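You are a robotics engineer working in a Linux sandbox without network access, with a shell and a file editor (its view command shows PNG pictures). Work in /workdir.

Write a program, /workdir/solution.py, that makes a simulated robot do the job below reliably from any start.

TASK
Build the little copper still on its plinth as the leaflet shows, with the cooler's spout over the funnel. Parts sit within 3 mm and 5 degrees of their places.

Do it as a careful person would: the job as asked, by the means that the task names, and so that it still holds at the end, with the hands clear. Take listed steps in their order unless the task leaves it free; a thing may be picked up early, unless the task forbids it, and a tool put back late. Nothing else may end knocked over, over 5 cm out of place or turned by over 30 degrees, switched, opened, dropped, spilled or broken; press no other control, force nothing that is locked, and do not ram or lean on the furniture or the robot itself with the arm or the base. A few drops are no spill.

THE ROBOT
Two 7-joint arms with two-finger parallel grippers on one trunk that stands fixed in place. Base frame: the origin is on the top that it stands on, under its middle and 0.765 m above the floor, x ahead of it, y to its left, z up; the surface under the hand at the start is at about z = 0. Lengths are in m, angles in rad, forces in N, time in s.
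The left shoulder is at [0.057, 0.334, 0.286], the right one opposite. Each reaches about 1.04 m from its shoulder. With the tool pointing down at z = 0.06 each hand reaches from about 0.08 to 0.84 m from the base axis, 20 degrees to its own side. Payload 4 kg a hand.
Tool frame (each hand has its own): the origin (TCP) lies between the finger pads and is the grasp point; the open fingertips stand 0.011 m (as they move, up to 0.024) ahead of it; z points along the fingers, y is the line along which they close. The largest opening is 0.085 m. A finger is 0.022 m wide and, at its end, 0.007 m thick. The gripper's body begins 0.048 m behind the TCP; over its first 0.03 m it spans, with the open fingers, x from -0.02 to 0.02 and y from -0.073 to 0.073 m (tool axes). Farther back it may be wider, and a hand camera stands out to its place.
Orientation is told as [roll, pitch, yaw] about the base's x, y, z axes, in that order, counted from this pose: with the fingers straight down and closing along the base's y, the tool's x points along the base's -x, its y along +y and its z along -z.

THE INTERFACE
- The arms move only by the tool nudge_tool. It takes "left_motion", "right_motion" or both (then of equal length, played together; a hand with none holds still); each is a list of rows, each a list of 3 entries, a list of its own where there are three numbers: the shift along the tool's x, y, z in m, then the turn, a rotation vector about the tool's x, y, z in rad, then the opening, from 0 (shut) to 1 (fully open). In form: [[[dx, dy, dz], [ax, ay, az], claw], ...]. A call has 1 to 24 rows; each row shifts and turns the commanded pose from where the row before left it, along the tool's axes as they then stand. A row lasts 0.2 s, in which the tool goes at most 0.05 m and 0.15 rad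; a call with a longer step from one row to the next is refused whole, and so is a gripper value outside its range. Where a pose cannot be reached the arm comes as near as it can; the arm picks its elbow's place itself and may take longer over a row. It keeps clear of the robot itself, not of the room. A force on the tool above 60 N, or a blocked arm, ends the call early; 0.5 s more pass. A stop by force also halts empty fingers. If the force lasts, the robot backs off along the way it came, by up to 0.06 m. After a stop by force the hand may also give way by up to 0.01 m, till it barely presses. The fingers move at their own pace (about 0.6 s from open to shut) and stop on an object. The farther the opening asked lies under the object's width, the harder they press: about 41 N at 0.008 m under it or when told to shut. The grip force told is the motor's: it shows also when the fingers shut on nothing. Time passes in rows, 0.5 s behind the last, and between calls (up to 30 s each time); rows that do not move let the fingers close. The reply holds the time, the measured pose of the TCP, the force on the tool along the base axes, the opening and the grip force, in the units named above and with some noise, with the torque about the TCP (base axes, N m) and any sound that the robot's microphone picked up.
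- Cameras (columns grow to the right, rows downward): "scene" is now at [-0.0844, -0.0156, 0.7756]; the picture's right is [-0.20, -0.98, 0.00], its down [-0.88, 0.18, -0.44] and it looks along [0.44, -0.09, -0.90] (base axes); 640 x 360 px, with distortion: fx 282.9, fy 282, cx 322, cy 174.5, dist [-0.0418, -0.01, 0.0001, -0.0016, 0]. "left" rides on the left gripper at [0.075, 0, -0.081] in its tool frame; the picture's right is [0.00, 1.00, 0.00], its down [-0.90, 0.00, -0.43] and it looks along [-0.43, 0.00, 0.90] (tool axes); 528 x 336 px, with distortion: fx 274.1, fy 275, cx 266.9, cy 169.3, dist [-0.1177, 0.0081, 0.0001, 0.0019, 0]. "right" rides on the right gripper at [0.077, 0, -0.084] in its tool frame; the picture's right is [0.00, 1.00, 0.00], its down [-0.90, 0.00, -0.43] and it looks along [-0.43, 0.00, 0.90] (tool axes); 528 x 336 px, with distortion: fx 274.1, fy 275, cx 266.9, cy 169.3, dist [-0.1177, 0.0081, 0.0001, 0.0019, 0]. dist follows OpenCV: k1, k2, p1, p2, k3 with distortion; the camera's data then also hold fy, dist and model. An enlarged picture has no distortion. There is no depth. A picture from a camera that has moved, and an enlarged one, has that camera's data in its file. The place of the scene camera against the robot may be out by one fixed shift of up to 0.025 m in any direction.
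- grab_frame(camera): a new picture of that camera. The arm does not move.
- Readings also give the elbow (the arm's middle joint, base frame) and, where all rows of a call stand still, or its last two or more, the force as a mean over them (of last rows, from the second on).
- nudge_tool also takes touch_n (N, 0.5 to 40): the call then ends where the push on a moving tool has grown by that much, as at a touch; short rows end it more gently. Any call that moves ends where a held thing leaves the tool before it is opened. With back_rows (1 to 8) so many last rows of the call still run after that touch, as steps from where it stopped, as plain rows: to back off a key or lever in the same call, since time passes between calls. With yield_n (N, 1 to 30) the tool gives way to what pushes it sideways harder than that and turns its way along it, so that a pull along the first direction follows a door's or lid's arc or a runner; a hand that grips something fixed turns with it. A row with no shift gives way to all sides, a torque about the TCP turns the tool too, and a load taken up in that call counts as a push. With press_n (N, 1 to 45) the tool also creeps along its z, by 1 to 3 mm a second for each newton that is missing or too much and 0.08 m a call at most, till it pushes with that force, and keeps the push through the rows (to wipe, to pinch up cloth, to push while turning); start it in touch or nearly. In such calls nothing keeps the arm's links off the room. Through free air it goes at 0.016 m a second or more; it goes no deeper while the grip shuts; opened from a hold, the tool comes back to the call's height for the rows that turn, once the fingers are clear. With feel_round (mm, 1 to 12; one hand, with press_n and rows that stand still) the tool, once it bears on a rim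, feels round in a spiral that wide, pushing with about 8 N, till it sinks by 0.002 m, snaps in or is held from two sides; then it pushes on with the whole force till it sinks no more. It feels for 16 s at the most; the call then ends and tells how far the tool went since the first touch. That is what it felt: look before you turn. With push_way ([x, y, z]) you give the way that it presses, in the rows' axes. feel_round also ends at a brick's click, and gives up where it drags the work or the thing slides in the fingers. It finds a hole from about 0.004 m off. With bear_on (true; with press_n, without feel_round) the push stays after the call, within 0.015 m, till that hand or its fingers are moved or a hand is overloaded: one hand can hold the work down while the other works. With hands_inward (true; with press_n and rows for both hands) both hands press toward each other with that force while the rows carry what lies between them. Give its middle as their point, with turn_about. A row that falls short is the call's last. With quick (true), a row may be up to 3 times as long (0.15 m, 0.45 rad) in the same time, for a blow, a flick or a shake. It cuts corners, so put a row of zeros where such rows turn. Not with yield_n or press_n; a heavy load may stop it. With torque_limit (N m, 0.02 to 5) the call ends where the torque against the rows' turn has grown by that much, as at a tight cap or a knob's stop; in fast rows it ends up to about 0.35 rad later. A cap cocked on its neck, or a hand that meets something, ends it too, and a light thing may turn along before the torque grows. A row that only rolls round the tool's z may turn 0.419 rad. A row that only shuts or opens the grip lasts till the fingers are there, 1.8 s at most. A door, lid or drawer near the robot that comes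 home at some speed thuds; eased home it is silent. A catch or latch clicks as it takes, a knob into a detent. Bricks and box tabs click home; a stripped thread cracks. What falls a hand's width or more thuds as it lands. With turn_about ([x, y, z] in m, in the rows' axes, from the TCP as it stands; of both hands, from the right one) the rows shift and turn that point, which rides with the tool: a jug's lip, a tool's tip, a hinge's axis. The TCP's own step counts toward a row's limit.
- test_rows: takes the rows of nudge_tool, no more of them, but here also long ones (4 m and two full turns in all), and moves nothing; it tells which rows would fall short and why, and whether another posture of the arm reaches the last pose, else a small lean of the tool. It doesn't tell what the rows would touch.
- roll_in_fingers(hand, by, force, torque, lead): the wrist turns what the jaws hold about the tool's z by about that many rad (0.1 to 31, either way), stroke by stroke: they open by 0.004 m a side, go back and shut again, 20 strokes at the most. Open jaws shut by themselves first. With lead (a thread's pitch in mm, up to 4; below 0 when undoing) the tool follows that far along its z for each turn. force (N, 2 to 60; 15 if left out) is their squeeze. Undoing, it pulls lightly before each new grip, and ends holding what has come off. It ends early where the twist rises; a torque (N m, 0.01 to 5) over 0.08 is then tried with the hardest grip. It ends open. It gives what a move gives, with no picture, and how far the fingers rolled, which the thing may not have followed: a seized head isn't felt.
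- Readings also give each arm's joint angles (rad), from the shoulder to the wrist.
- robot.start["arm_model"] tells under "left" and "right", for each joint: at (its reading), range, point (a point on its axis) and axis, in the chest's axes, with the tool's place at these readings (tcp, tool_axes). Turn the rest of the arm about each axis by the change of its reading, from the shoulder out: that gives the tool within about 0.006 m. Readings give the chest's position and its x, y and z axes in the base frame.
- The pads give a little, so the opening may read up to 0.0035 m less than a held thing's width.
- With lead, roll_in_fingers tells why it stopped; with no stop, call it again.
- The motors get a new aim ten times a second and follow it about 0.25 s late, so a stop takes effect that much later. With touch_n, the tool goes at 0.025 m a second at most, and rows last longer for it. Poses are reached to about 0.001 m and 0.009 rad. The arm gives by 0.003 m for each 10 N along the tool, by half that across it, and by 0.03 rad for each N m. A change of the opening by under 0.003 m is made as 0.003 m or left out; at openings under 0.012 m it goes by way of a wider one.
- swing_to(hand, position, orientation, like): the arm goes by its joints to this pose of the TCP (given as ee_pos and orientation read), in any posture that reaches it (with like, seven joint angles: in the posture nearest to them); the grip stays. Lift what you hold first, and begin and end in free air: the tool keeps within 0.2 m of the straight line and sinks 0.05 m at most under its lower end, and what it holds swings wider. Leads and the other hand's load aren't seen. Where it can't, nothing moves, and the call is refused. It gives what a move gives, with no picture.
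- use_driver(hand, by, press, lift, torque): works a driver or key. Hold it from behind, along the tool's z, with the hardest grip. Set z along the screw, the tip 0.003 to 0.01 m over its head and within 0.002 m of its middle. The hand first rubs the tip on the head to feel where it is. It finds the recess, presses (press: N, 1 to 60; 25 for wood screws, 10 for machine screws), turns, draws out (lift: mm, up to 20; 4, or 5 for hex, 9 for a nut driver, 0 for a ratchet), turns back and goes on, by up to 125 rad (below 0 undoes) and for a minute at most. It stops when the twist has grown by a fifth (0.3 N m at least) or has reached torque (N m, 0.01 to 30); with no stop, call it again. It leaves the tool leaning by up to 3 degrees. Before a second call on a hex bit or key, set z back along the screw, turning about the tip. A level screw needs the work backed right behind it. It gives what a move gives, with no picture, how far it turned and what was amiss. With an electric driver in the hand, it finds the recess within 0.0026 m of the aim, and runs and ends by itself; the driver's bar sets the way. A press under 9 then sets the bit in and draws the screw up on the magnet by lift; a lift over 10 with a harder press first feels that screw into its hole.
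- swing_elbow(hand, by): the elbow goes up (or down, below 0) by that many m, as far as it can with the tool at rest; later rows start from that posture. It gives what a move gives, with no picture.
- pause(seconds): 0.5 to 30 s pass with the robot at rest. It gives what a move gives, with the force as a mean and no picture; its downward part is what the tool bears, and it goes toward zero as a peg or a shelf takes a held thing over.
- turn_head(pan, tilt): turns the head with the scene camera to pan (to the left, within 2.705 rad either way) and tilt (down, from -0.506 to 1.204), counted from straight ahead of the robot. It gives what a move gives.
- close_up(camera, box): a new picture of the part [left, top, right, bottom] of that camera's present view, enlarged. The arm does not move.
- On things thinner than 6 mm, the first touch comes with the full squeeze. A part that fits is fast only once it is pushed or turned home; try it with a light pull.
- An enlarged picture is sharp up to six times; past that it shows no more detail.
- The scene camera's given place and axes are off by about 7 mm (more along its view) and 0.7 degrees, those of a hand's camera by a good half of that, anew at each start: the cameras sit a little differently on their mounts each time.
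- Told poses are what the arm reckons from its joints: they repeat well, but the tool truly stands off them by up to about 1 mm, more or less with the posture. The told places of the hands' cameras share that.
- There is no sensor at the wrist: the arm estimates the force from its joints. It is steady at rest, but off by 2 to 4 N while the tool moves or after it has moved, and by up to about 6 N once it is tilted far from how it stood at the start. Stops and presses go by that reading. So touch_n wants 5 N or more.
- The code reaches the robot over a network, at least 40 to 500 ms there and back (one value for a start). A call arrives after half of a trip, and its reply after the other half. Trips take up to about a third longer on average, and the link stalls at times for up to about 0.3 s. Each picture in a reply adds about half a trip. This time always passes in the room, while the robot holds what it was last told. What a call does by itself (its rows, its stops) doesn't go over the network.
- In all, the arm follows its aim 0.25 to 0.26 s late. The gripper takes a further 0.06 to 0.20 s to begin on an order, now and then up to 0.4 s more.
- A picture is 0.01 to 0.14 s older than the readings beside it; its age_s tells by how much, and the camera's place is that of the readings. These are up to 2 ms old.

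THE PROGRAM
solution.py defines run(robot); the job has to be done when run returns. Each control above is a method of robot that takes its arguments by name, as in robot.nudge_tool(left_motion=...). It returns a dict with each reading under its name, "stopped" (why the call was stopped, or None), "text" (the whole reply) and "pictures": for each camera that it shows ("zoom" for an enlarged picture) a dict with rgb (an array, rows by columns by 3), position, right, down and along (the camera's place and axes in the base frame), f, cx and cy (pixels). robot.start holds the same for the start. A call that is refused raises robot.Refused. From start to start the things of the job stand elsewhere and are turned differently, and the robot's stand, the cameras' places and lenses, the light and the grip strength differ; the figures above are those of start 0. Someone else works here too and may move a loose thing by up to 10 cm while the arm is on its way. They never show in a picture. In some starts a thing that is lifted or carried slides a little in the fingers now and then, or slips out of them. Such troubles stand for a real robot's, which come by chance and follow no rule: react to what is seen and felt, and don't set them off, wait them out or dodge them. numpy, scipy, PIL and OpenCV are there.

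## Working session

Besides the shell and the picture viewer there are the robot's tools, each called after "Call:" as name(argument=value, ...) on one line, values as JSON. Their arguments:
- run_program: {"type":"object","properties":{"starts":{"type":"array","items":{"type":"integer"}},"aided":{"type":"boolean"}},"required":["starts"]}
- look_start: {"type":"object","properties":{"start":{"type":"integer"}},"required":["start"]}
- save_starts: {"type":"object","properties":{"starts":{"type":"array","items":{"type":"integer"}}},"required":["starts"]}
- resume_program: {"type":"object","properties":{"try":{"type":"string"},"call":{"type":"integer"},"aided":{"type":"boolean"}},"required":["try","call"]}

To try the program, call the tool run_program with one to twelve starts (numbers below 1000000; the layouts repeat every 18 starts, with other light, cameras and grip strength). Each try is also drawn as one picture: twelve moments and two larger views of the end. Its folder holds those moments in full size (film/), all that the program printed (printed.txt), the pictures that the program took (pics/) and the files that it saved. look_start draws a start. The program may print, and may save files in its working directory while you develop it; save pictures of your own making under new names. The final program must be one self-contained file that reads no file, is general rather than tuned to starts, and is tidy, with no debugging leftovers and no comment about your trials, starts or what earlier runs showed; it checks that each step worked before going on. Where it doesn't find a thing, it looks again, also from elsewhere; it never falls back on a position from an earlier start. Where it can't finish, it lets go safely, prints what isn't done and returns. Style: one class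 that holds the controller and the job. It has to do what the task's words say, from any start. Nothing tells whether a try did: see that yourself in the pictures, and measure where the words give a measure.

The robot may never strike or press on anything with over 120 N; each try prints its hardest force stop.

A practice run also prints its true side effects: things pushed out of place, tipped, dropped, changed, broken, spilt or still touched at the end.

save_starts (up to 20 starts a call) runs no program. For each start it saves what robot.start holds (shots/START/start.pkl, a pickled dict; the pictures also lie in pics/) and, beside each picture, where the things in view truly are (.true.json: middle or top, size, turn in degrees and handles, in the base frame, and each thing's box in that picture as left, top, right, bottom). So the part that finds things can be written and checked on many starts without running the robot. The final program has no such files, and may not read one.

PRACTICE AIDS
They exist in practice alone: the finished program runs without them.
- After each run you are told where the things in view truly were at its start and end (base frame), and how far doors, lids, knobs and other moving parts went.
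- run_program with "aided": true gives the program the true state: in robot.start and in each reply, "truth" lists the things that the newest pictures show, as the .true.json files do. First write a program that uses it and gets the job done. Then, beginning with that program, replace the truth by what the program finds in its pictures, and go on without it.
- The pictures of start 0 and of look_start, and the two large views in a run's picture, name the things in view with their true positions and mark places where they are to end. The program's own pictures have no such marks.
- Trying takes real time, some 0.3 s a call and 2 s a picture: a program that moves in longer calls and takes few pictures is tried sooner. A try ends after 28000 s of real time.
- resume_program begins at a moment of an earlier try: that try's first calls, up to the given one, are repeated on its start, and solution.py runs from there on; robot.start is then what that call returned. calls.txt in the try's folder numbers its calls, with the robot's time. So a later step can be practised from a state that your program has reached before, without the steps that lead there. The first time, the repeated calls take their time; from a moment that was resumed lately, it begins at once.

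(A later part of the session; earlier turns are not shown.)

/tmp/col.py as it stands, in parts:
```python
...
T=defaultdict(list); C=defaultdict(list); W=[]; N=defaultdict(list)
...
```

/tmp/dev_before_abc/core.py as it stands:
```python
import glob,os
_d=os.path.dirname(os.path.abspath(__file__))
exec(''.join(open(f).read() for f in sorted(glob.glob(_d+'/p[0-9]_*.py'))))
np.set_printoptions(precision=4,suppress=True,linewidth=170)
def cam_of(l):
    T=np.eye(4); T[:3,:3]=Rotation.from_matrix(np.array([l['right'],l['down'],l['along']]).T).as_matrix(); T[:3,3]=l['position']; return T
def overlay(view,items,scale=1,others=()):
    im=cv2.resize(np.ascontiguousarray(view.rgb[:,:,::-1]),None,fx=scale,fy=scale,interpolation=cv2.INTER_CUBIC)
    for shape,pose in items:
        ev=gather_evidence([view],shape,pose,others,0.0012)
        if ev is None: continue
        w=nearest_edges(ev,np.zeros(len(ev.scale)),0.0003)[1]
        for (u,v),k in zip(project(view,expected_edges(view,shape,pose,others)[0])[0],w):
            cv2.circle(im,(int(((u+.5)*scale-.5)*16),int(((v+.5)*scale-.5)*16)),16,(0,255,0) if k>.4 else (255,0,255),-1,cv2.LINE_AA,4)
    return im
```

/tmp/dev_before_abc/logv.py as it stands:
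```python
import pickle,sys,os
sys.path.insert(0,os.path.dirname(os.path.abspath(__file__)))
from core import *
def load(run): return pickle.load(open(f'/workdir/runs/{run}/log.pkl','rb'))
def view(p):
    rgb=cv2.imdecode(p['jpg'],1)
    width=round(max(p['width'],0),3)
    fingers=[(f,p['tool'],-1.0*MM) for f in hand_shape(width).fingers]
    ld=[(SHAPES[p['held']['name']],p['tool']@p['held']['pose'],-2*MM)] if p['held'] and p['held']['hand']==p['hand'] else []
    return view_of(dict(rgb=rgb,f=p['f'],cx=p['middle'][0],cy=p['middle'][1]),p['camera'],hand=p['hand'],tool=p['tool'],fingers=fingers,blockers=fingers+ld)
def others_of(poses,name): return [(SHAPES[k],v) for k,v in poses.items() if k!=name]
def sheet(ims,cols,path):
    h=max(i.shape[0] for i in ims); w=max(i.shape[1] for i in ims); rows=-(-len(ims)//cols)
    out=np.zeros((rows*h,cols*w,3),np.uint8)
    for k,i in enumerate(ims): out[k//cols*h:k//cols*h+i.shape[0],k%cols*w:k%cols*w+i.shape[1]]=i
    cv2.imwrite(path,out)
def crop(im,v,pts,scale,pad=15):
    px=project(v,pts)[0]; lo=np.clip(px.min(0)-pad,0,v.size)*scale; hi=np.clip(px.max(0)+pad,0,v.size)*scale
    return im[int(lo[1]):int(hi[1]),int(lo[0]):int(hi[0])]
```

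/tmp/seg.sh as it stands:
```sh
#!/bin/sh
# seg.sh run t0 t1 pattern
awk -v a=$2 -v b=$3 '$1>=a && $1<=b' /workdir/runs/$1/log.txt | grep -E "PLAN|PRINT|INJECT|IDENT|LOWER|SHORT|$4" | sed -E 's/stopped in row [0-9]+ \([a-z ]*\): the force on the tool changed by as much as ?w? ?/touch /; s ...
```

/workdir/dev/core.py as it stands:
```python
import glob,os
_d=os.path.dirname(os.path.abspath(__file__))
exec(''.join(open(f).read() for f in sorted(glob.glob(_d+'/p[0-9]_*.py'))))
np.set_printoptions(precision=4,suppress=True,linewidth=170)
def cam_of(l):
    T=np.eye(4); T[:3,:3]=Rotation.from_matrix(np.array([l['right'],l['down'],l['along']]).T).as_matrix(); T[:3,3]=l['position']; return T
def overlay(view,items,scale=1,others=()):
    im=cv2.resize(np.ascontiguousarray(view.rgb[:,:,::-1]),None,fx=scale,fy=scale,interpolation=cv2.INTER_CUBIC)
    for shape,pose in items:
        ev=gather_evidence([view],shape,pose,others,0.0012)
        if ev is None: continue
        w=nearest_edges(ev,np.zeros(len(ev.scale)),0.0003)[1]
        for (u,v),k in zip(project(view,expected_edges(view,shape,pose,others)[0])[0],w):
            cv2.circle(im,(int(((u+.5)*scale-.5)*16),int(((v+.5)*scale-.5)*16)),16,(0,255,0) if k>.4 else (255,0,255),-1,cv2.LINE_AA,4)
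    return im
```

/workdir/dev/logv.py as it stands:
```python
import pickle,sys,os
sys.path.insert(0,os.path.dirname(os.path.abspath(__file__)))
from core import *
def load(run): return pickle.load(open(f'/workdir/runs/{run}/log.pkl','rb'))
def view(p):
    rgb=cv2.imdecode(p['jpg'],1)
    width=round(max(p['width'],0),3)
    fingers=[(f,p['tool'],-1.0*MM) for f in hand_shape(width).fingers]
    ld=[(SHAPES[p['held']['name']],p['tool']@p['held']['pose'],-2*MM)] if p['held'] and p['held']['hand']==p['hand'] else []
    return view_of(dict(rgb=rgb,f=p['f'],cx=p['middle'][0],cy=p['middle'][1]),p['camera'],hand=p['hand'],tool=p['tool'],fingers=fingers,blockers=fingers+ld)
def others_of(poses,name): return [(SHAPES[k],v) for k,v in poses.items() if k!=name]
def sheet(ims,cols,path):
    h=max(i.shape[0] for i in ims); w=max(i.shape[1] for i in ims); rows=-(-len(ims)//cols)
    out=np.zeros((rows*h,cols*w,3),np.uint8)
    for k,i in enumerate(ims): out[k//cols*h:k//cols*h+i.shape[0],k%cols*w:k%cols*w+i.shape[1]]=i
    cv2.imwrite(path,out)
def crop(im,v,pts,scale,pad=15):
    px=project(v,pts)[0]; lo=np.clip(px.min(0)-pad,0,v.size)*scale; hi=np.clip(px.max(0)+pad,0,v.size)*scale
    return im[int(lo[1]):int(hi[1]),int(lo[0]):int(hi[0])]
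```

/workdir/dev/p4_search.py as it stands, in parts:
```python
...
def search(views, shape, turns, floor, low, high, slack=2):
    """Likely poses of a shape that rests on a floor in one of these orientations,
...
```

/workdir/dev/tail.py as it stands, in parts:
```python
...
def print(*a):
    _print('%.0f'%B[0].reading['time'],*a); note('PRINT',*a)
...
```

```bash
cd /workdir; /tmp/seg.sh 024_start41 415 450 'move|held|look' 210 | tail -22; echo; /tmp/seg.sh 024_start24 620 640 'move|held' 210 | tail -7; echo;  /tmp/seg.sh 024_start24 915 935 'move|held' 210 | tail -7; echo; /tmp/seg.sh 024_start26 335 353 'move|held' 210 | tail -7
```

```text
 419.9 c246 move r 2 ok z 109.0 err [-0.83 0.48 -0.15] [1.09 1.28 1.65] F [-1. -0.1 3.3] w 60.8/0 q [-0.1, 0.9, -0.7, 1.9, -0.2, 0.9, 2.2]
 421.1 c247 move r 1 ok z 123.8 err [ 0.4 -0.01 0.5 ] [ 0.05 -1.1 0.45] F [-0.9 0.4 1.9] w 60.8/0 q [-0.2, 0.8, -0.7, 1.8, -0.2, 1.0, 2.2]
 422.4 c248 move r 1 ok z 159.4 err [0.22 0.14 0.52] [0.76 0.9 1.15] F [-1.2 -0.3 2.2] w 60.8/0 q [-0.2, 0.8, -0.7, 1.7, -0.2, 1.2, 2.2]
 422.4 c249 look r #67 f 581
 422.4 c249 PLAN boiler left cost 0.0 w 46 open 62 lean 0>0 goal [293.98 85.64 68.01]
 428.8 c250 move r 23 ok z 359.4 err [ 0.7 -0.3 -0.6] [ 2.6 1.5 -0.01] F [-0.1 0.1 1.7] w 60.8/0 q [-1.1, 0.1, 0.0, 1.6, 0.0, 1.5, 1.6]
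 430.0 c251 move l 2 ok z 360.1 err [ 0.16 -0.42 -0.08] [0. 0. 0.] F [-0.2 -0.8 -0.9] w 62.0/0 q [-0.8, 0.1, 0.3, 1.6, -0.0, 1.5, 1.6]
 433.6 c252 move l 15 ok z 156.5 err [-0.75 0.47 -0.58] [-0.45 1.89 -3.2 ] F [-0.5 -0.5 0.7] w 62.0/0 q [-0.2, 0.3, 0.1, 2.1, -0.0, 0.8, -0.0]
 433.6 c253 look l #68 f 212
 433.6 c253 unmoved seal 0.78/369, column 0.78/405, basket 0.59/369
 433.6 c254 look l #69 f 577
 435.0 c255 move l 1 ok z 147.3 err [-0.18 -0.31 0.2 ] [-0.56 1.93 3.8 ] F [-2.3 0. 0.8] w 62.0/0 q [-0.2, 0.3, 0.1, 2.1, -0.0, 0.8, -0.0]
 437.1 c256 move l 1 touch ok z 109.2 err [ 0.52 0.39 -0.04] [-0.56 1.93 3.8 ] F [-1.5 -0.3 0.2] w 62.0/0 q [-0.2, 0.4, 0.1, 2.1, -0.0, 0.6, -0.0]
 437.1 c257 look l #70 f 489
 438.7 c258 move l 2 touch ok z 96.9 err [-0.3 -0.47 -0.2 ] [-0.1 0.06 -3.2 ] F [-0.6 0.5 0.6] w 62.0/0 q [-0.2, 0.4, 0.1, 2.2, -0.0, 0.6, -0.0]
 440.1 c259 move l 1 touch ok z 86.9 err [ 0.3 -0.17 -0.2 ] [-0.1 0.06 -3.2 ] F [-0.1 0.5 1.1] w 62.0/0 q [-0.2, 0.4, 0.1, 2.2, -0.0, 0.5, -0.0]
 441.4 c260 move l 2 ok z 87.0 err [ 0.12 -0.07 0.02] [-0.07 0.04 -2.24] F [0.3 0.9 1.1] w 46.0/37 q [-0.2, 0.4, 0.1, 2.2, -0.0, 0.5, -0.0]
 442.8 c261 move l 1 ok z 103.6 err [0.5 0.83 0.5 ] [ 0.42 -1.87 -3.2 ] F [-1.9 0.7 -3.3] w 46.0/37 q [-0.2, 0.4, 0.1, 2.1, -0.0, 0.6, -0.0]
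 444.0 c262 move l 1 ok z 147.2 err [-0.4 -0.07 0.1 ] [-0.1 0.06 3.8 ] F [-2. -1.3 -3.2] w 46.0/36 q [-0.2, 0.3, 0.1, 2.1, -0.0, 0.7, -0.0]
 444.0 c263 look l #71 f 416
 444.0 c263 held boiler sup 0.83 n 459 [-0.67 0.46 -0.46] [ 0.2 -0.21 0. ] 
 446.5 c264 PRINT the boiler slipped out of the fingers

 628.9 c347 move r 1 ok z 150.9 err [-0.58 -0.07 -0.07] [-3.16 -0.7 2.52] F [-0.5 0.4 1.3] w 35.7/0 q [0.1, 0.4, -0.7, 2.2, 0.2, 1.0, -0.3]
 631.1 c348 move r 1 touch ok z 113.8 err [0.13 0.5 0.48] [-3.16 -0.7 2.52] F [-0.8 0.6 1.1] w 35.7/0 q [0.2, 0.4, -0.6, 2.2, 0.3, 0.8, -0.4]
 633.0 c350 move r 2 touch ok z 102.1 err [ 0.01 -0.29 -0.57] [5.87 1.4 0.28] F [-0.1 -0.2 1.5] w 35.7/0 q [0.2, 0.5, -0.6, 2.3, 0.3, 0.8, -0.4]
 634.4 c351 move r 1 touch ok z 92.8 err [ 0.12 0.06 -0.22] [5.87 1.4 0.28] F [ 0.1 -0.4 1.6] w 35.7/0 q [0.2, 0.5, -0.6, 2.3, 0.3, 0.8, -0.4]
 635.9 c352 move r 2 ok z 93.1 err [ 0.55 -0.07 0.21] [-1.88 -0.35 -0.26] F [-0.4 -0.1 1.1] w 19.5/30 q [0.2, 0.5, -0.6, 2.3, 0.3, 0.8, -0.4]
 637.3 c353 move r 1 ok z 109.4 err [-0.08 0.56 0.38] [-0.11 0.07 -0.17] F [-0.2 -0.3 -2.1] w 19.5/30 q [0.2, 0.4, -0.6, 2.2, 0.3, 0.8, -0.4]
 638.4 c354 PRINT the coil slipped out of the fingers

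 925.1 c502 move r 2 touch ok z 89.0 err [-0.32 -0.03 -0.31] [-2.61 -1.56 4.95] F [-0.8 -1. 0.6] w 35.3/0 q [0.4, 0.4, -0.1, 2.3, 0.1, 0.5, 0.0]
 926.5 c503 move r 1 touch ok z 79.1 err [ 0.28 0.47 -0.21] [-2.61 -1.56 4.95] F [-0.2 -0.7 1.5] w 35.3/0 q [0.4, 0.4, -0.1, 2.3, 0.1, 0.4, 0.0]
 928.0 c504 move r 2 ok z 79.1 err [ 0.21 0.29 -0.08] [-0.96 -0.59 3.47] F [-0.2 -0.5 1.7] w 19.2/30 q [0.4, 0.4, -0.1, 2.3, 0.1, 0.4, 0.0]
 929.5 c505 move r 1 ok z 95.7 err [-0.42 -0.03 0.39] [-1.62 -3.28 -3.05] F [-0.7 -0.1 -1.8] w 19.2/29 q [0.4, 0.4, -0.1, 2.3, 0.1, 0.5, -0.0]
 930.7 c506 move r 1 ok z 139.2 err [ 0.28 -0.03 -0.11] [-1.62 -3.28 -3.05] F [ 0.2 -0.8 -1.4] w 19.2/30 q [0.4, 0.2, -0.1, 2.2, 0.0, 0.7, 0.0]
 930.7 c507 held head sup 0.80 n 186 [-1.08 0.54 -0.4 ] [-0.45 -0.53 -0. ] 
 932.6 c508 PRINT the head slipped out of the fingers

 342.0 c176 move l 1 ok z 91.8 err [0.09 0.07 0.26] [-0.13 3.87 -1.01] F [1.7 0. 3. ] w 74.2/0 q [-0.3, 0.5, 0.2, 2.2, -0.1, 0.9, 0.1]
 342.9 c177 move l 1 touch ok z 86.1 err [0.74 0.06 0.06] [ 0.87 2.14 -1.01] F [ 3.5 -0.6 1.8] w 74.2/0 q [-0.3, 0.6, 0.2, 2.2, -0.1, 0.9, 0.1]
 345.7 c179 move l 2 touch ok z 48.3 err [-0.61 -0.21 0.07] [ 1.59 -4.35 -1.51] F [ 2.4 -0.1 1.3] w 74.2/0 q [-0.4, 0.6, 0.2, 2.3, -0.2, 0.7, 0.1]
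 347.1 c180 move l 1 touch ok z 39.6 err [-0.38 0.09 0.03] [ 2.34 -3.91 -0.01] F [ 2.1 -2.1 2.9] w 74.2/0 q [-0.4, 0.7, 0.2, 2.3, -0.2, 0.7, 0.1]
 348.3 c181 move l 2 ok z 39.7 err [-0.05 0.04 0.11] [ 0.89 -3.17 0.49] F [ 2.4 -2.1 3. ] w 57.6/36 q [-0.4, 0.7, 0.2, 2.3, -0.2, 0.7, 0.1]
 349.7 c182 move l 1 ok z 54.9 err [ 0.72 -0.01 -0.67] [ 1.34 1.28 -1.01] F [ 1.8 -1.8 -1.9] w 57.6/36 q [-0.3, 0.6, 0.2, 2.3, -0.2, 0.8, 0.1]
 351.0 c183 PRINT the stove slipped out of the fingers
```

View /workdir/runs/024_start41/film.png

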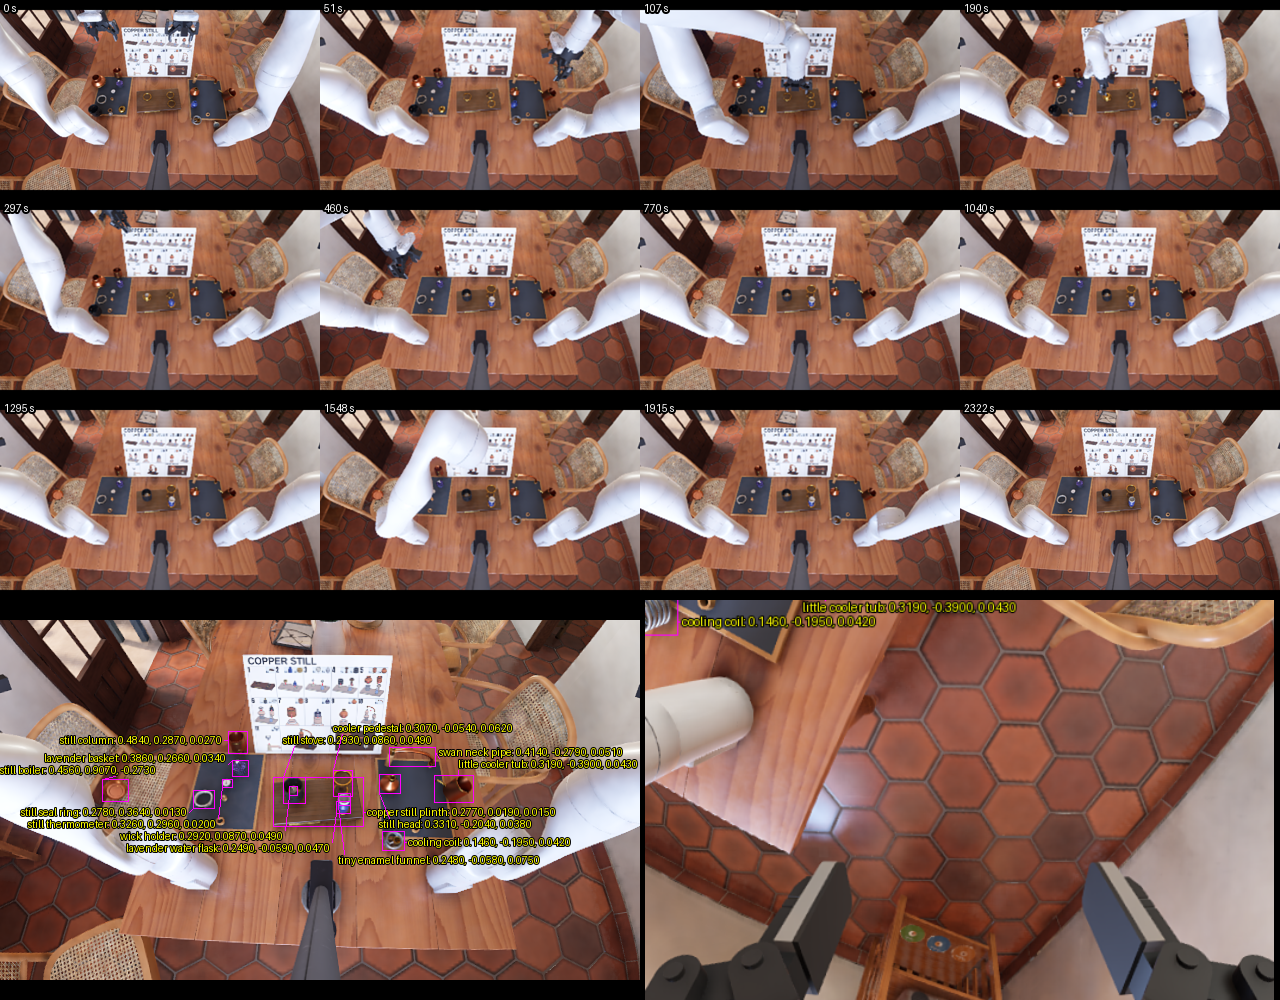

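```bash
cd /workdir; sed -n 260,268p runs/024_start41/calls.txt | cut -c1-600; grep -c . runs/024_start41/calls.txt; for f in runs/0{13,14,18,19,20,21,22,23,24}_start*/log.txt; do n=$(grep -c " PLAN " $f); grep -E "INJECT|slipped" $f | awk -v f=$(basename $(dirname $f)) 'BEGIN{inj=0} /INJECT/{inj=1; next} {if(!inj) print f,$1,$2,$5; inj=0}'; done; cat runs/0{13,14,18,19,20,23,24}_start*/log.txt | grep -c "LOWER"
```

```text
260 441.4 s nudge_tool
261 442.8 s nudge_tool
262 444.0 s nudge_tool
263 444.1 s close_up
264 446.5 s nudge_tool
265 451.1 s nudge_tool
266 454.3 s nudge_tool
267 455.7 s nudge_tool
268 455.8 s close_up
811
014_start11 266.0 c117 wick
018_start9 486.9 c248 tub
019_start12 316.7 c140 wick
019_start17 751.0 c316 coil
019_start17 1056.7 c431 basket
019_start17 1201.2 c479 basket
020_start15 179.0 c66 lamp
020_start5 190.1 c65 lamp
021_start12 217.6 c98 flask
023_start20 488.4 c284 tub
024_start24 638.4 c354 coil
024_start24 932.6 c508 head
024_start26 351.0 c183 stove
024_start41 446.5 c264 boiler
545
```

```bash
cd /workdir; for s in 27 26 24; do echo s$s; grep -E "LOWER|seated|standing|CAL|PLAN" runs/024_start$s/log.txt | grep -E "stove|boiler|column|head|pipe|thermo|plinth|CAL|basket" | sed -E 's/ F \[.*//; s/  +/ /g; s/ real.*//' | cut -c1-130 | tail -48; done | head -110
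```

```text
s27
 112.3 c49 CAL trust 11.0 [276.19 -94.93 -0.04] -91.16925634286432 [(array([-0.83, 1.5 , -4.8 ]), array([-5.86, -4.87, -4.63])), (
 168.0 c68 standing plinth sup 0.68 n 601 [ 0.18 -0.57 0.01] [ 0.04 -0.01 -0.02] 
 200.7 c95 standing plinth sup 0.61 n 1274 [0.22 0.41 0.01] [-0.04 -0.02 -0.04] 
 292.4 c161 PLAN stove right cost 0.5 w 58 open 74 lean 0>0 goal [298.98 -30.56 22. ]
 316.5 c179 standing plinth sup 0.62 n 481 [-0.11 1.05 0. ] [-0. 0. 0.02] 
 324.5 c184 LOWER stove aside [0. 0.] above 1.1 lateral [ 0.44 -0.24]
 328.4 c188 standing stove sup 0.84 n 413 [-0.95 0.11 -0. ] [0.39 0.21 0.02] 
 328.4 c188 seated stove 1 sup 0.84 n 413 [-0.95 0.11 -0. ] [0.39 0.21 0.02] True 
 356.3 c206 standing plinth sup 0.61 n 308 [ 0.06 -0.85 -0. ] [ 0.01 -0. 0. ] 
 366.6 c215 PLAN boiler left cost 0.2 w 46 open 62 lean 17>0 goal [298.58 -29.58 68. ]
 396.5 c234 standing stove sup 0.81 n 334 [ 0.44 -0.66 -0. ] [ 0.15 -0.02 -0. ] 
 403.1 c239 LOWER boiler aside [-0.1 -0.04] above 0.6 lateral [ 0.39 -0.35]
 406.8 c243 standing boiler sup 0.78 n 628 [-0.66 1.73 0.01] [0.22 0.29 0. ] 
 406.8 c243 seated boiler 1 sup 0.78 n 628 [-0.66 1.73 0.01] [0.22 0.29 0. ] True 
 510.6 c301 standing boiler sup 0.70 n 913 [-0.32 0.45 0.01] [0.17 0.03 0. ] 
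 596.4 c349 PLAN column left cost 0.1 w 54 open 70 lean 0>0 goal [298.59 -28.6 134.51]
 626.6 c368 standing boiler sup 0.77 n 676 [ 0.33 -0.94 -0. ] [ 0.01 -0.14 -0. ] 
 633.6 c373 LOWER column aside [ 0.06 -0.8 ] above -0.6 lateral [-0.09 -0.93]
 637.4 c377 standing column sup 0.74 n 369 [ 1. 1.4 -0.01] [-0.04 0.08 -0. ] 
 637.4 c377 seated column 1 sup 0.74 n 369 [ 1. 1.4 -0.01] [-0.04 0.08 -0. ] True 
 637.4 c377 PLAN basket left cost 0.8 w 12 open 28 lean 0>0 goal [299.82 -29.12 143.01]
 661.2 c395 standing column sup 0.68 n 598 [-0.07 0.27 -0. ] [-0.1 -0. 0. ] 
 669.2 c400 LOWER basket aside [-0.6 -1.04] above 0.1 lateral [-0.28 -1.11]
 673.0 c404 standing basket sup 0.92 n 290 [ 0.96 1.94 -0. ] [0.14 0.04 0. ] 
 673.0 c404 seated basket 1 sup 0.92 n 290 [ 0.96 1.94 -0. ] [0.14 0.04 0. ] True 
 673.0 c404 PLAN head right cost 0.2 w 19 open 35 lean 0>0 goal [299.74 -28.81 173.51]
 706.0 c424 standing column sup 0.61 n 507 [-0.12 0.4 0. ] [-0.04 -0.24 0. ] 
 712.5 c429 LOWER head aside [-0.36 -1.14] above -0.8 lateral [-0.27 -0.96]
 716.3 c433 standing head sup 0.66 n 273 [-0.07 1.58 -0. ] [-0.09 0.13 0. ] 
 716.3 c433 seated head 1 sup 0.66 n 273 [-0.07 1.58 -0. ] [-0.09 0.13 0. ] True 
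 716.3 c433 PLAN pipe right cost 0.2 w 11 open 27 lean 6>6 goal [297.44 -97.88 169.26]
 759.5 c451 standing head sup 0.54 n 334 [0.03 0.18 0. ] [-0.15 0.03 -0. ] 
 766.3 c456 LOWER pipe aside [-0.09 -1.2 ] above -0.0 lateral [-0.12 -0.6 ]
 770.1 c460 standing pipe sup 0.55 n 295 [-0.56 0.17 -0. ] [-0.08 0.05 0.42] 
 770.1 c460 seated pipe 1 sup 0.55 n 295 [-0.56 0.17 -0. ] [-0.08 0.05 0.42] True 
 770.1 c460 PLAN thermometer left cost 1.2 w 26 open 42 lean 15>15 goal [298.63 -27.92 239.26]
 809.1 c481 standing pipe sup 0.58 n 413 [ 0.07 0.37 -0. ] [ 0.15 0.04 -0.03] 
 816.8 c486 LOWER thermometer aside [ 0.06 -1.2 ] above -2.1 lateral [-0.14 -1.22]
 820.6 c490 standing thermometer sup 0.77 n 93 [-0.04 2.8 -0. ] [-0.1 0.01 0. ] 
 820.6 c490 seated thermometer 1 sup 0.77 n 93 [-0.04 2.8 -0. ] [-0.1 0.01 0. ] True 
s26
 125.8 c52 CAL trust 12.4 [275.37 59.16 -0.03] -97.18154445731723 [(array([ 1.83, 0.31, -4.2 ]), array([-0.03, 0.63, -0.57])), (ar
 187.1 c72 standing plinth sup 0.61 n 606 [-0.22 0.04 0. ] [ 0.02 -0.01 0.01] 
 231.2 c102 standing plinth sup 0.46 n 1148 [1.09 0.26 0.01] [-0.04 -0.01 -0.2 ] 
 333.9 c171 PLAN stove left cost 1.0 w 58 open 74 lean 30>30 goal [305.4 121.25 21.94]
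 421.3 c219 standing plinth sup 0.58 n 4368 [-0.31 -0.16 -0.01] [-0.01 -0.02 -0.03] 
 440.1 c225 standing stove sup 0.09 n 1230 [1.5 1.47 0. ] [-0.24 0.17 -0. ] 
 440.1 c225 seated stove 3 sup 0.09 n 1230 [1.5 1.47 0. ] [-0.24 0.17 -0. ] True 
 440.1 c225 PLAN stove left cost 1.0 w 58 open 74 lean 30>30 goal [305.12 121.08 21.93]
 478.3 c245 standing plinth sup 0.47 n 784 [-0.18 0.65 -0. ] [ 0.01 -0. 0.06] 
 486.0 c250 LOWER stove aside [0. 0.] above -0.2 lateral [-0.33 0.22]
 489.6 c254 standing stove sup 0.79 n 369 [ 1.45 -1.09 -0.01] [ 0.29 -0.41 0.01] 
 489.6 c254 seated stove 1 sup 0.79 n 369 [ 1.45 -1.09 -0.01] [ 0.29 -0.41 0.01] True 
 514.0 c272 standing plinth sup 0.51 n 859 [ 0.54 -0.74 -0. ] [ 0. -0. 0.01] 
 524.1 c281 PLAN boiler left cost 0.0 w 46 open 62 lean 0>0 goal [306.02 120.8 67.95]
 547.0 c299 standing stove sup 0.72 n 332 [-0.41 0.09 -0. ] [ 0.05 -0.05 -0. ] 
 552.9 c304 LOWER boiler aside [-0.18 0.15] above 0.7 lateral [-0.36 0.49]
 556.5 c308 standing boiler sup 0.79 n 626 [ 0.52 -1.23 0.01] [-0.26 -0.18 -0. ] 
 556.5 c308 seated boiler 1 sup 0.79 n 626 [ 0.52 -1.23 0.01] [-0.26 -0.18 -0. ] True 
 635.3 c344 standing plinth sup 0.51 n 1476 [-0.32 0.15 -0.01] [ 0.05 -0. 0.14] 
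 635.3 c344 standing boiler sup 0.60 n 1825 [ 0.31 -0.23 -0.01] [-0.08 0.19 0. ] 
 635.3 c344 standing stove sup 0.75 n 286 [ 0.31 -0.76 0. ] [-0.07 0.04 0. ] 
 772.2 c410 standing boiler sup 0.75 n 883 [0.41 0.02 0.01] [-0.18 0.11 0. ] 
 868.0 c459 PLAN column left cost 0.3 w 54 open 70 lean 0>0 goal [305.69 120.58 134.5 ]
 896.8 c479 standing boiler sup 0.62 n 732 [ 0.08 -0.46 -0. ] [ 0.06 -0.26 0. ] 
 903.0 c484 LOWER column aside [-0.63 1.02] above -0.5 lateral [0. 0.57]
 906.6 c488 standing column sup 0.63 n 369 [ 0.26 -1.21 -0.01] [-0.01 -0.1 0. ] 
 906.6 c488 seated column 1 sup 0.63 n 369 [ 0.26 -1.21 -0.01] [-0.01 -0.1 0. ] True 
 906.6 c488 PLAN basket left cost 0.8 w 12 open 28 lean 0>0 goal [306.01 119.43 143. ]
 928.7 c506 standing column sup 0.63 n 601 [ 0.04 0.07 -0. ] [-0.08 -0.03 0. ] 
 936.3 c511 LOWER basket aside [-0.65 1.01] above -0.2 lateral [0.29 0.51]
 940.3 c515 standing basket sup 0.88 n 273 [ 0.21 -1.31 -0. ] [0. 0.01 0. ] 
 940.3 c515 seated basket 1 sup 0.88 n 273 [ 0.21 -1.31 -0. ] [0. 0.01 0. ] True 
 940.3 c515 PLAN head right cost 0.2 w 19 open 35 lean 0>0 goal [306.03 119.54 173.49]
 969.5 c534 standing column sup 0.62 n 436 [-0.71 0.28 -0. ] [-0.03 -0.17 0. ] 
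 976.5 c539 LOWER head aside [-0.27 1.17] above 0.1 lateral [0.11 2.12]
 980.0 c543 standing head sup 0.68 n 277 [ 1.04 -1.35 -0. ] [-0.18 0.24 -0. ] 
 980.0 c543 seated head 1 sup 0.68 n 277 [ 1.04 -1.35 -0. ] [-0.18 0.24 -0. ] True 
 980.0 c543 PLAN pipe right cost 0.2 w 11 open 27 lean 6>6 goal [297.49 50.56 169.21]
1020.3 c561 standing head sup 0.62 n 172 [-0.29 0.43 0. ] [0.12 0.02 0. ] 
1026.8 c566 LOWER pipe aside [-0.92 0.77] above -2.3 lateral [-0.6 0.93]
1031.0 c570 standing pipe sup 0.60 n 288 [ 0.78 0.65 -0. ] [ 0.11 -0.12 -0.49] 
1031.0 c570 seated pipe 1 sup 0.60 n 288 [ 0.78 0.65 -0. ] [ 0.11 -0.12 -0.49] True 
1031.0 c570 PLAN thermometer left cost 1.4 w 26 open 42 lean 15>15 goal [307.56 122.43 239.2 ]
1061.1 c590 standing pipe sup 0.53 n 555 [-0.14 -0.92 0. ] [ 0.02 -0.24 -0.34] 
1065.7 c596 standing pipe sup 0.54 n 556 [-0.06 0.11 -0. ] [-0.12 -0.12 -0.01] 
1072.5 c601 LOWER thermometer aside [-1.19 -0.18] above -1.6 lateral [-1.28 -0.77]
1076.1 c605 standing thermometer sup 0.72 n 93 [ 2.18 0.38 -0. ] [0.01 0.04 0. ] 
1076.1 c605 seated thermometer 1 sup 0.72 n 93 [ 2.18 0.38 -0. ] [0.01 0.04 0. ] True 
s24
 358.8 c192 standing plinth sup 0.46 n 1186 [ 0.64 0.3 -0. ] [ 0.06 -0.04 -0.05] 
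 366.8 c197 LOWER stove aside [0. 0.] above 0.3 lateral [-0.47 -0.82]
 370.6 c201 standing stove sup 0.79 n 369 [ 0.73 0.22 -0.02] [-0.1 -0.04 0. ] 
 370.6 c201 seated stove 1 sup 0.79 n 369 [ 0.73 0.22 -0.02] [-0.1 -0.04 0. ] True 
 398.8 c218 standing plinth sup 0.60 n 244 [-0.79 0.89 0. ] [-0.01 -0.01 -0.02] 
 408.8 c227 PLAN boiler left cost 0.2 w 46 open 62 lean 16>0 goal [299.62 68.35 68. ]
 438.7 c246 standing stove sup 0.60 n 304 [-0.02 0.52 -0. ] [0.12 0.1 0. ] 
 443.8 c252 standing stove sup 0.63 n 310 [-0.04 -0.15 -0. ] [0.01 0.05 0. ] 
 450.6 c257 LOWER boiler aside [-0.78 0.91] above 0.5 lateral [-0.56 0.94]
 454.5 c261 standing boiler sup 0.77 n 626 [ 0.29 -0.01 0.01] [ 0.02 -0.13 -0. ] 
 454.5 c261 seated boiler 1 sup 0.77 n 626 [ 0.29 -0.01 0.01] [ 0.02 -0.13 -0. ] True 
 568.1 c323 standing boiler sup 0.73 n 901 [ 0.02 -0.17 -0.01] [0.01 0.13 0. ] 
 711.4 c389 standing plinth sup 0.53 n 1966 [-0.23 -0.59 -0. ] [ 0.01 -0.01 0.24] 
 711.4 c389 standing boiler sup 0.54 n 2113 [0.17 1.28 0.01] [ 0.1 -0.01 -0. ] 
 711.4 c389 standing stove sup 0.68 n 313 [-0.51 1.23 0. ] [0.02 0.03 0. ] 
 830.6 c438 PLAN column left cost 0.5 w 54 open 70 lean 15>15 goal [298.56 68.91 134.51]
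 860.5 c457 standing boiler sup 0.57 n 740 [ 0.79 0.7 -0.01] [-0.02 -0.18 -0. ] 
 867.4 c462 LOWER column aside [-1.09 -0.36] above -0.8 lateral [-0.77 -0.29]
 871.1 c466 standing column sup 0.66 n 352 [ 0.78 0.18 -0.02] [ 0.22 -0.16 0.01] 
```

```bash
cd /workdir; export OMP_NUM_THREADS=1 OPENBLAS_NUM_THREADS=1; cat > /tmp/q16.py <<'E'
import sys,re; sys.path.insert(0,'/workdir/dev')
from logv import *
for run in sys.argv[1:]:
    L=load(run); lines=open(f'/workdir/runs/{run}/log.txt').read().split('\n'); out=[]; out2=[]
    for i,l in enumerate(lines):
        m=re.search(r' seated (\w+) 1 sup \S+ n \d+ \[([^]]*)\]',l)
        if not m or m[1] in('pipe','coil','tub'): continue
        k=int(re.search(r'#(\d+)',[x for x in lines[:i] if ' look ' in x][-1])[1]); p=L['pics'][k]
        d=np.array(m[2].split(),float); cam=(p['camera']-p['tool'])[:3,3]; x=p['tool'][:3,0]
        t=p['tool'][:3,:3].T@d
        out.append('%s%s %4.0f°(%4.1f,%4.1f)'%(m[1][:3],p['hand'][0].upper(),np.degrees(np.arctan2(x[1],x[0])),*d[:2])); out2.append('%s%s      (%4.1f,%4.1f)'%(m[1][:3],p['hand'][0].upper(),*t[:2]))
    print(run[4:]); print('  W',' '.join(out)); print('  T',' '.join(out2))
E
python /tmp/q16.py 023_start18 023_start19 023_start20 023_start21 023_start22 024_start27 024_start26 024_start29 024_start30 022_start9
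```

```text
start18
  W lamR   75°(-0.5, 1.6) flaL  -30°( 0.4, 0.7) wicR   30°( 0.1, 1.5) funR   90°(-1.1, 0.8) stoL    0°(-0.4, 0.9) pedR    0°( 0.1, 1.4) boiL   15°(-0.1, 0.9) seaL   15°( 0.4, 1.0) colL  -30°( 0.8, 0.5) basL  -15°( 0.1, 1.0) heaR   16°(-0.4, 0.8) theL  -75°( 0.5, 0.2)
  T lamR      ( 1.4,-0.9) flaL      ( 0.0,-0.8) wicR      ( 0.9,-1.2) funR      ( 0.7,-1.1) stoL      (-0.3,-0.9) pedR      ( 0.1,-1.4) boiL      ( 0.1,-0.9) seaL      ( 0.7,-0.8) colL      ( 0.5,-0.9) basL      (-0.1,-1.0) heaR      (-0.1,-0.9) theL      (-0.1,-0.6)
start19
  W lamR   62°( 1.4,-0.1) flaR   62°( 1.5, 0.0) wicR  122°( 0.6, 0.6) funL  -13°(-0.1,-0.9) stoL    2°( 0.1,-1.2) pedR    2°( 0.4,-1.2) boiL    2°( 0.0,-0.8) seaL   32°( 0.4,-0.5) colL  -43°(-0.1,-1.0) basL  -13°( 0.2,-0.3) heaR   17°( 1.1,-1.1) theL   62°( 0.6,-0.4)
  T lamR      ( 0.6, 1.3) flaR      ( 0.7, 1.3) wicR      ( 0.2, 0.8) funL      ( 0.1, 0.9) stoL      ( 0.1, 1.2) pedR      ( 0.3, 1.2) boiL      (-0.0, 0.8) seaL      ( 0.1, 0.6) colL      ( 0.6, 0.8) basL      ( 0.3, 0.3) heaR      ( 0.8, 1.4) theL      (-0.1, 0.7)
start20
  W lamR  -16°( 1.0, 1.1) flaR  149°( 0.2, 0.2) wicR  149°(-0.6, 0.4) funL  -76°(-0.2, 0.2) stoL   13°( 0.6,-0.2) pedR  -16°( 0.8, 0.9) boiL   44°( 0.1,-0.3) seaL   -1°( 0.7,-0.2) colL  -46°( 0.3,-0.7) basL  -16°(-0.2, 0.3) heaR   29°( 0.1, 1.1) theL   74°( 0.3, 0.1)
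  T lamR      ( 0.6,-1.3) flaR      (-0.1, 0.3) wicR      ( 0.7, 0.1) funL      (-0.3, 0.1) stoL      ( 0.5, 0.3) pedR      ( 0.5,-1.1) boiL      (-0.2, 0.3) seaL      ( 0.7, 0.1) colL      ( 0.7, 0.2) basL      (-0.3,-0.2) heaR      ( 0.6,-0.9) theL      ( 0.2, 0.3)
start21
  W lamR   74°(-1.8, 0.2) flaL   14°(-0.7, 1.0) wicR   44°(-1.9, 0.6) funL  -46°(-0.2, 0.6) stoL  -31°( 0.9, 0.2) pedR  149°(-0.7,-1.0) boiL   -1°( 0.0, 0.6) seaR   74°(-1.7, 0.3) colL  -31°( 0.0, 0.6) basL  -31°(-0.1, 0.8) heaR   14°(-0.1, 0.4) theR   74°(-1.7, 0.8)
  T lamR      (-0.3,-1.8) flaL      (-0.2,-1.1) wicR      (-0.9,-1.7) funL      (-0.6,-0.3) stoL      ( 0.6,-0.6) pedR      ( 0.1,-1.2) boiL      ( 0.0,-0.6) seaR      (-0.2,-1.7) colL      (-0.3,-0.5) basL      (-0.5,-0.7) heaR      ( 0.0,-0.4) theR      ( 0.3,-1.8)
start22
  W lamR   61°( 1.6, 0.8) flaL  -14°( 0.4,-0.8) wicR  107°( 0.7, 0.9) funR   31°( 1.1,-0.3) stoR  -14°( 1.2,-0.5) pedR  -44°( 1.3,-0.5) boiL  -14°( 0.5,-1.2) seaR   76°( 1.0, 1.1) colL  -44°(-0.6, 0.5) basL  -29°(-0.2,-0.9) heaR    1°( 0.9,-0.2) theL   77°( 0.8, 0.4)
  T lamR      ( 1.5, 1.0) flaL      ( 0.6, 0.7) wicR      ( 0.7, 0.9) funR      ( 0.6, 0.9) stoR      ( 1.3, 0.2) pedR      ( 1.3,-0.5) boiL      ( 0.8, 1.1) seaR      ( 1.3, 0.7) colL      (-0.8, 0.0) basL      ( 0.3, 0.9) heaR      ( 0.9, 0.2) theL      ( 0.6, 0.7)
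start27
  W lamL  -16°( 0.7, 1.5) flaL  -76°( 1.4, 1.2) wicR   74°(-1.1, 0.7) funR  135°(-0.3, 0.1) stoR   74°(-0.9, 0.1) pedR  -16°( 1.1, 1.1) boiL   -1°(-0.7, 1.7) seaR   74°(-1.0, 1.0) colL  -31°( 1.0, 1.4) basL  -31°( 1.0, 1.9) heaR   -1°(-0.1, 1.6) theL   74°(-0.0, 2.8)
  T lamL      ( 0.2,-1.7) flaL      (-0.8,-1.6) wicR      ( 0.3,-1.3) funR      ( 0.3,-0.1) stoR      (-0.2,-0.9) pedR      ( 0.6,-1.3) boiL      (-0.7,-1.7) seaR      ( 0.7,-1.2) colL      ( 0.1,-1.7) basL      (-0.2,-2.2) heaR      (-0.1,-1.6) theL      ( 2.6,-0.8)
start26
  W lamR   68°( 2.2, 0.1) flaL  -67°(-0.5,-1.1) wicR   38°( 2.1,-0.3) funL  -22°( 0.1, 0.1) stoL   53°( 1.4,-1.1) pedL  -52°(-0.9,-0.6) boiL    8°( 0.5,-1.2) seaL   53°( 1.4,-0.6) colL   -7°( 0.3,-1.2) basL  -22°( 0.2,-1.3) heaR   23°( 1.0,-1.4) theL   53°( 2.2, 0.4)
  T lamR      ( 0.9, 2.0) flaL      ( 0.8, 0.9) wicR      ( 1.5, 1.5) funL      ( 0.1,-0.1) stoL      ( 0.0, 1.8) pedL      (-0.0, 1.1) boiL      ( 0.3, 1.3) seaL      ( 0.3, 1.4) colL      ( 0.4, 1.2) basL      ( 0.7, 1.1) heaR      ( 0.4, 1.6) theL      ( 1.6, 1.5)
start29
  W lamR   42°(-1.1,-0.4) flaL -139°( 0.3, 0.1) wicR   86°(-1.0,-1.1) funL  -79°( 0.2, 0.6) stoL  -19°(-0.1, 0.8) pedR   27°(-0.4, 0.1) boiL   -3°(-0.4, 0.6) seaL   -4°(-0.2, 0.8) colL  -34°(-0.2, 0.8) basL   -4°(-0.5, 0.9) heaR   26°(-1.0,-0.4) theL   56°(-1.1, 1.4)
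  T lamR      (-1.1,-0.4) flaL      (-0.4,-0.1) wicR      (-1.1,-0.9) funL      (-0.5,-0.4) stoL      (-0.3,-0.7) pedR      (-0.3,-0.2) boiL      (-0.4,-0.6) seaL      (-0.3,-0.8) colL      (-0.6,-0.5) basL      (-0.6,-0.9) heaR      (-1.0,-0.1) theL      ( 0.6,-1.7)
start30
  W lamR   63°( 0.7,-0.9) flaR   63°( 0.9,-0.2) wicR    3°( 0.5,-1.4) funR    3°(-0.1,-0.0) stoL  -12°(-0.5,-1.1) pedL  -42°(-0.4,-0.5) boiL    3°(-0.9,-1.3) seaL   18°(-0.3,-1.2) colL   18°( 0.5,-0.9) basL  -12°(-1.2,-0.7) heaR   33°( 0.3,-1.3) theL -102°(-1.1, 0.3)
  T lamR      (-0.5, 1.0) flaR      ( 0.2, 0.9) wicR      ( 0.5, 1.4) funR      (-0.1, 0.0) stoL      (-0.3, 1.1) pedL      ( 0.0, 0.7) boiL      (-1.0, 1.3) seaL      (-0.7, 1.0) colL      ( 0.2, 1.1) basL      (-1.0, 0.9) heaR      (-0.5, 1.3) theL      (-0.0, 1.1)
start9
  W lamL  -16°(-0.3,-1.3) flaL  -76°(-0.9,-0.6) wicR   74°( 1.8,-0.3) funR  134°( 1.4,-1.1) stoR   74°( 1.6,-0.3) pedR  -17°( 0.5,-1.4) boiL   -1°(-0.2,-1.2) seaR   -1°( 0.4,-0.8) colL  -46°(-0.4,-0.5) basL  -31°(-0.8,-0.8) heaR   -1°(-0.1,-1.0) theL   74°( 0.8,-0.6)
  T lamL      ( 0.0, 1.3) flaL      ( 0.4, 1.0) wicR      ( 0.2, 1.8) funR      (-1.5, 0.3) stoR      ( 0.2, 1.6) pedR      ( 0.6, 1.3) boiL      (-0.2, 1.3) seaR      ( 0.5, 0.8) colL      ( 0.0, 0.6) basL      (-0.3, 1.1) heaR      (-0.1, 1.0) theL      (-0.3, 1.0)
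```

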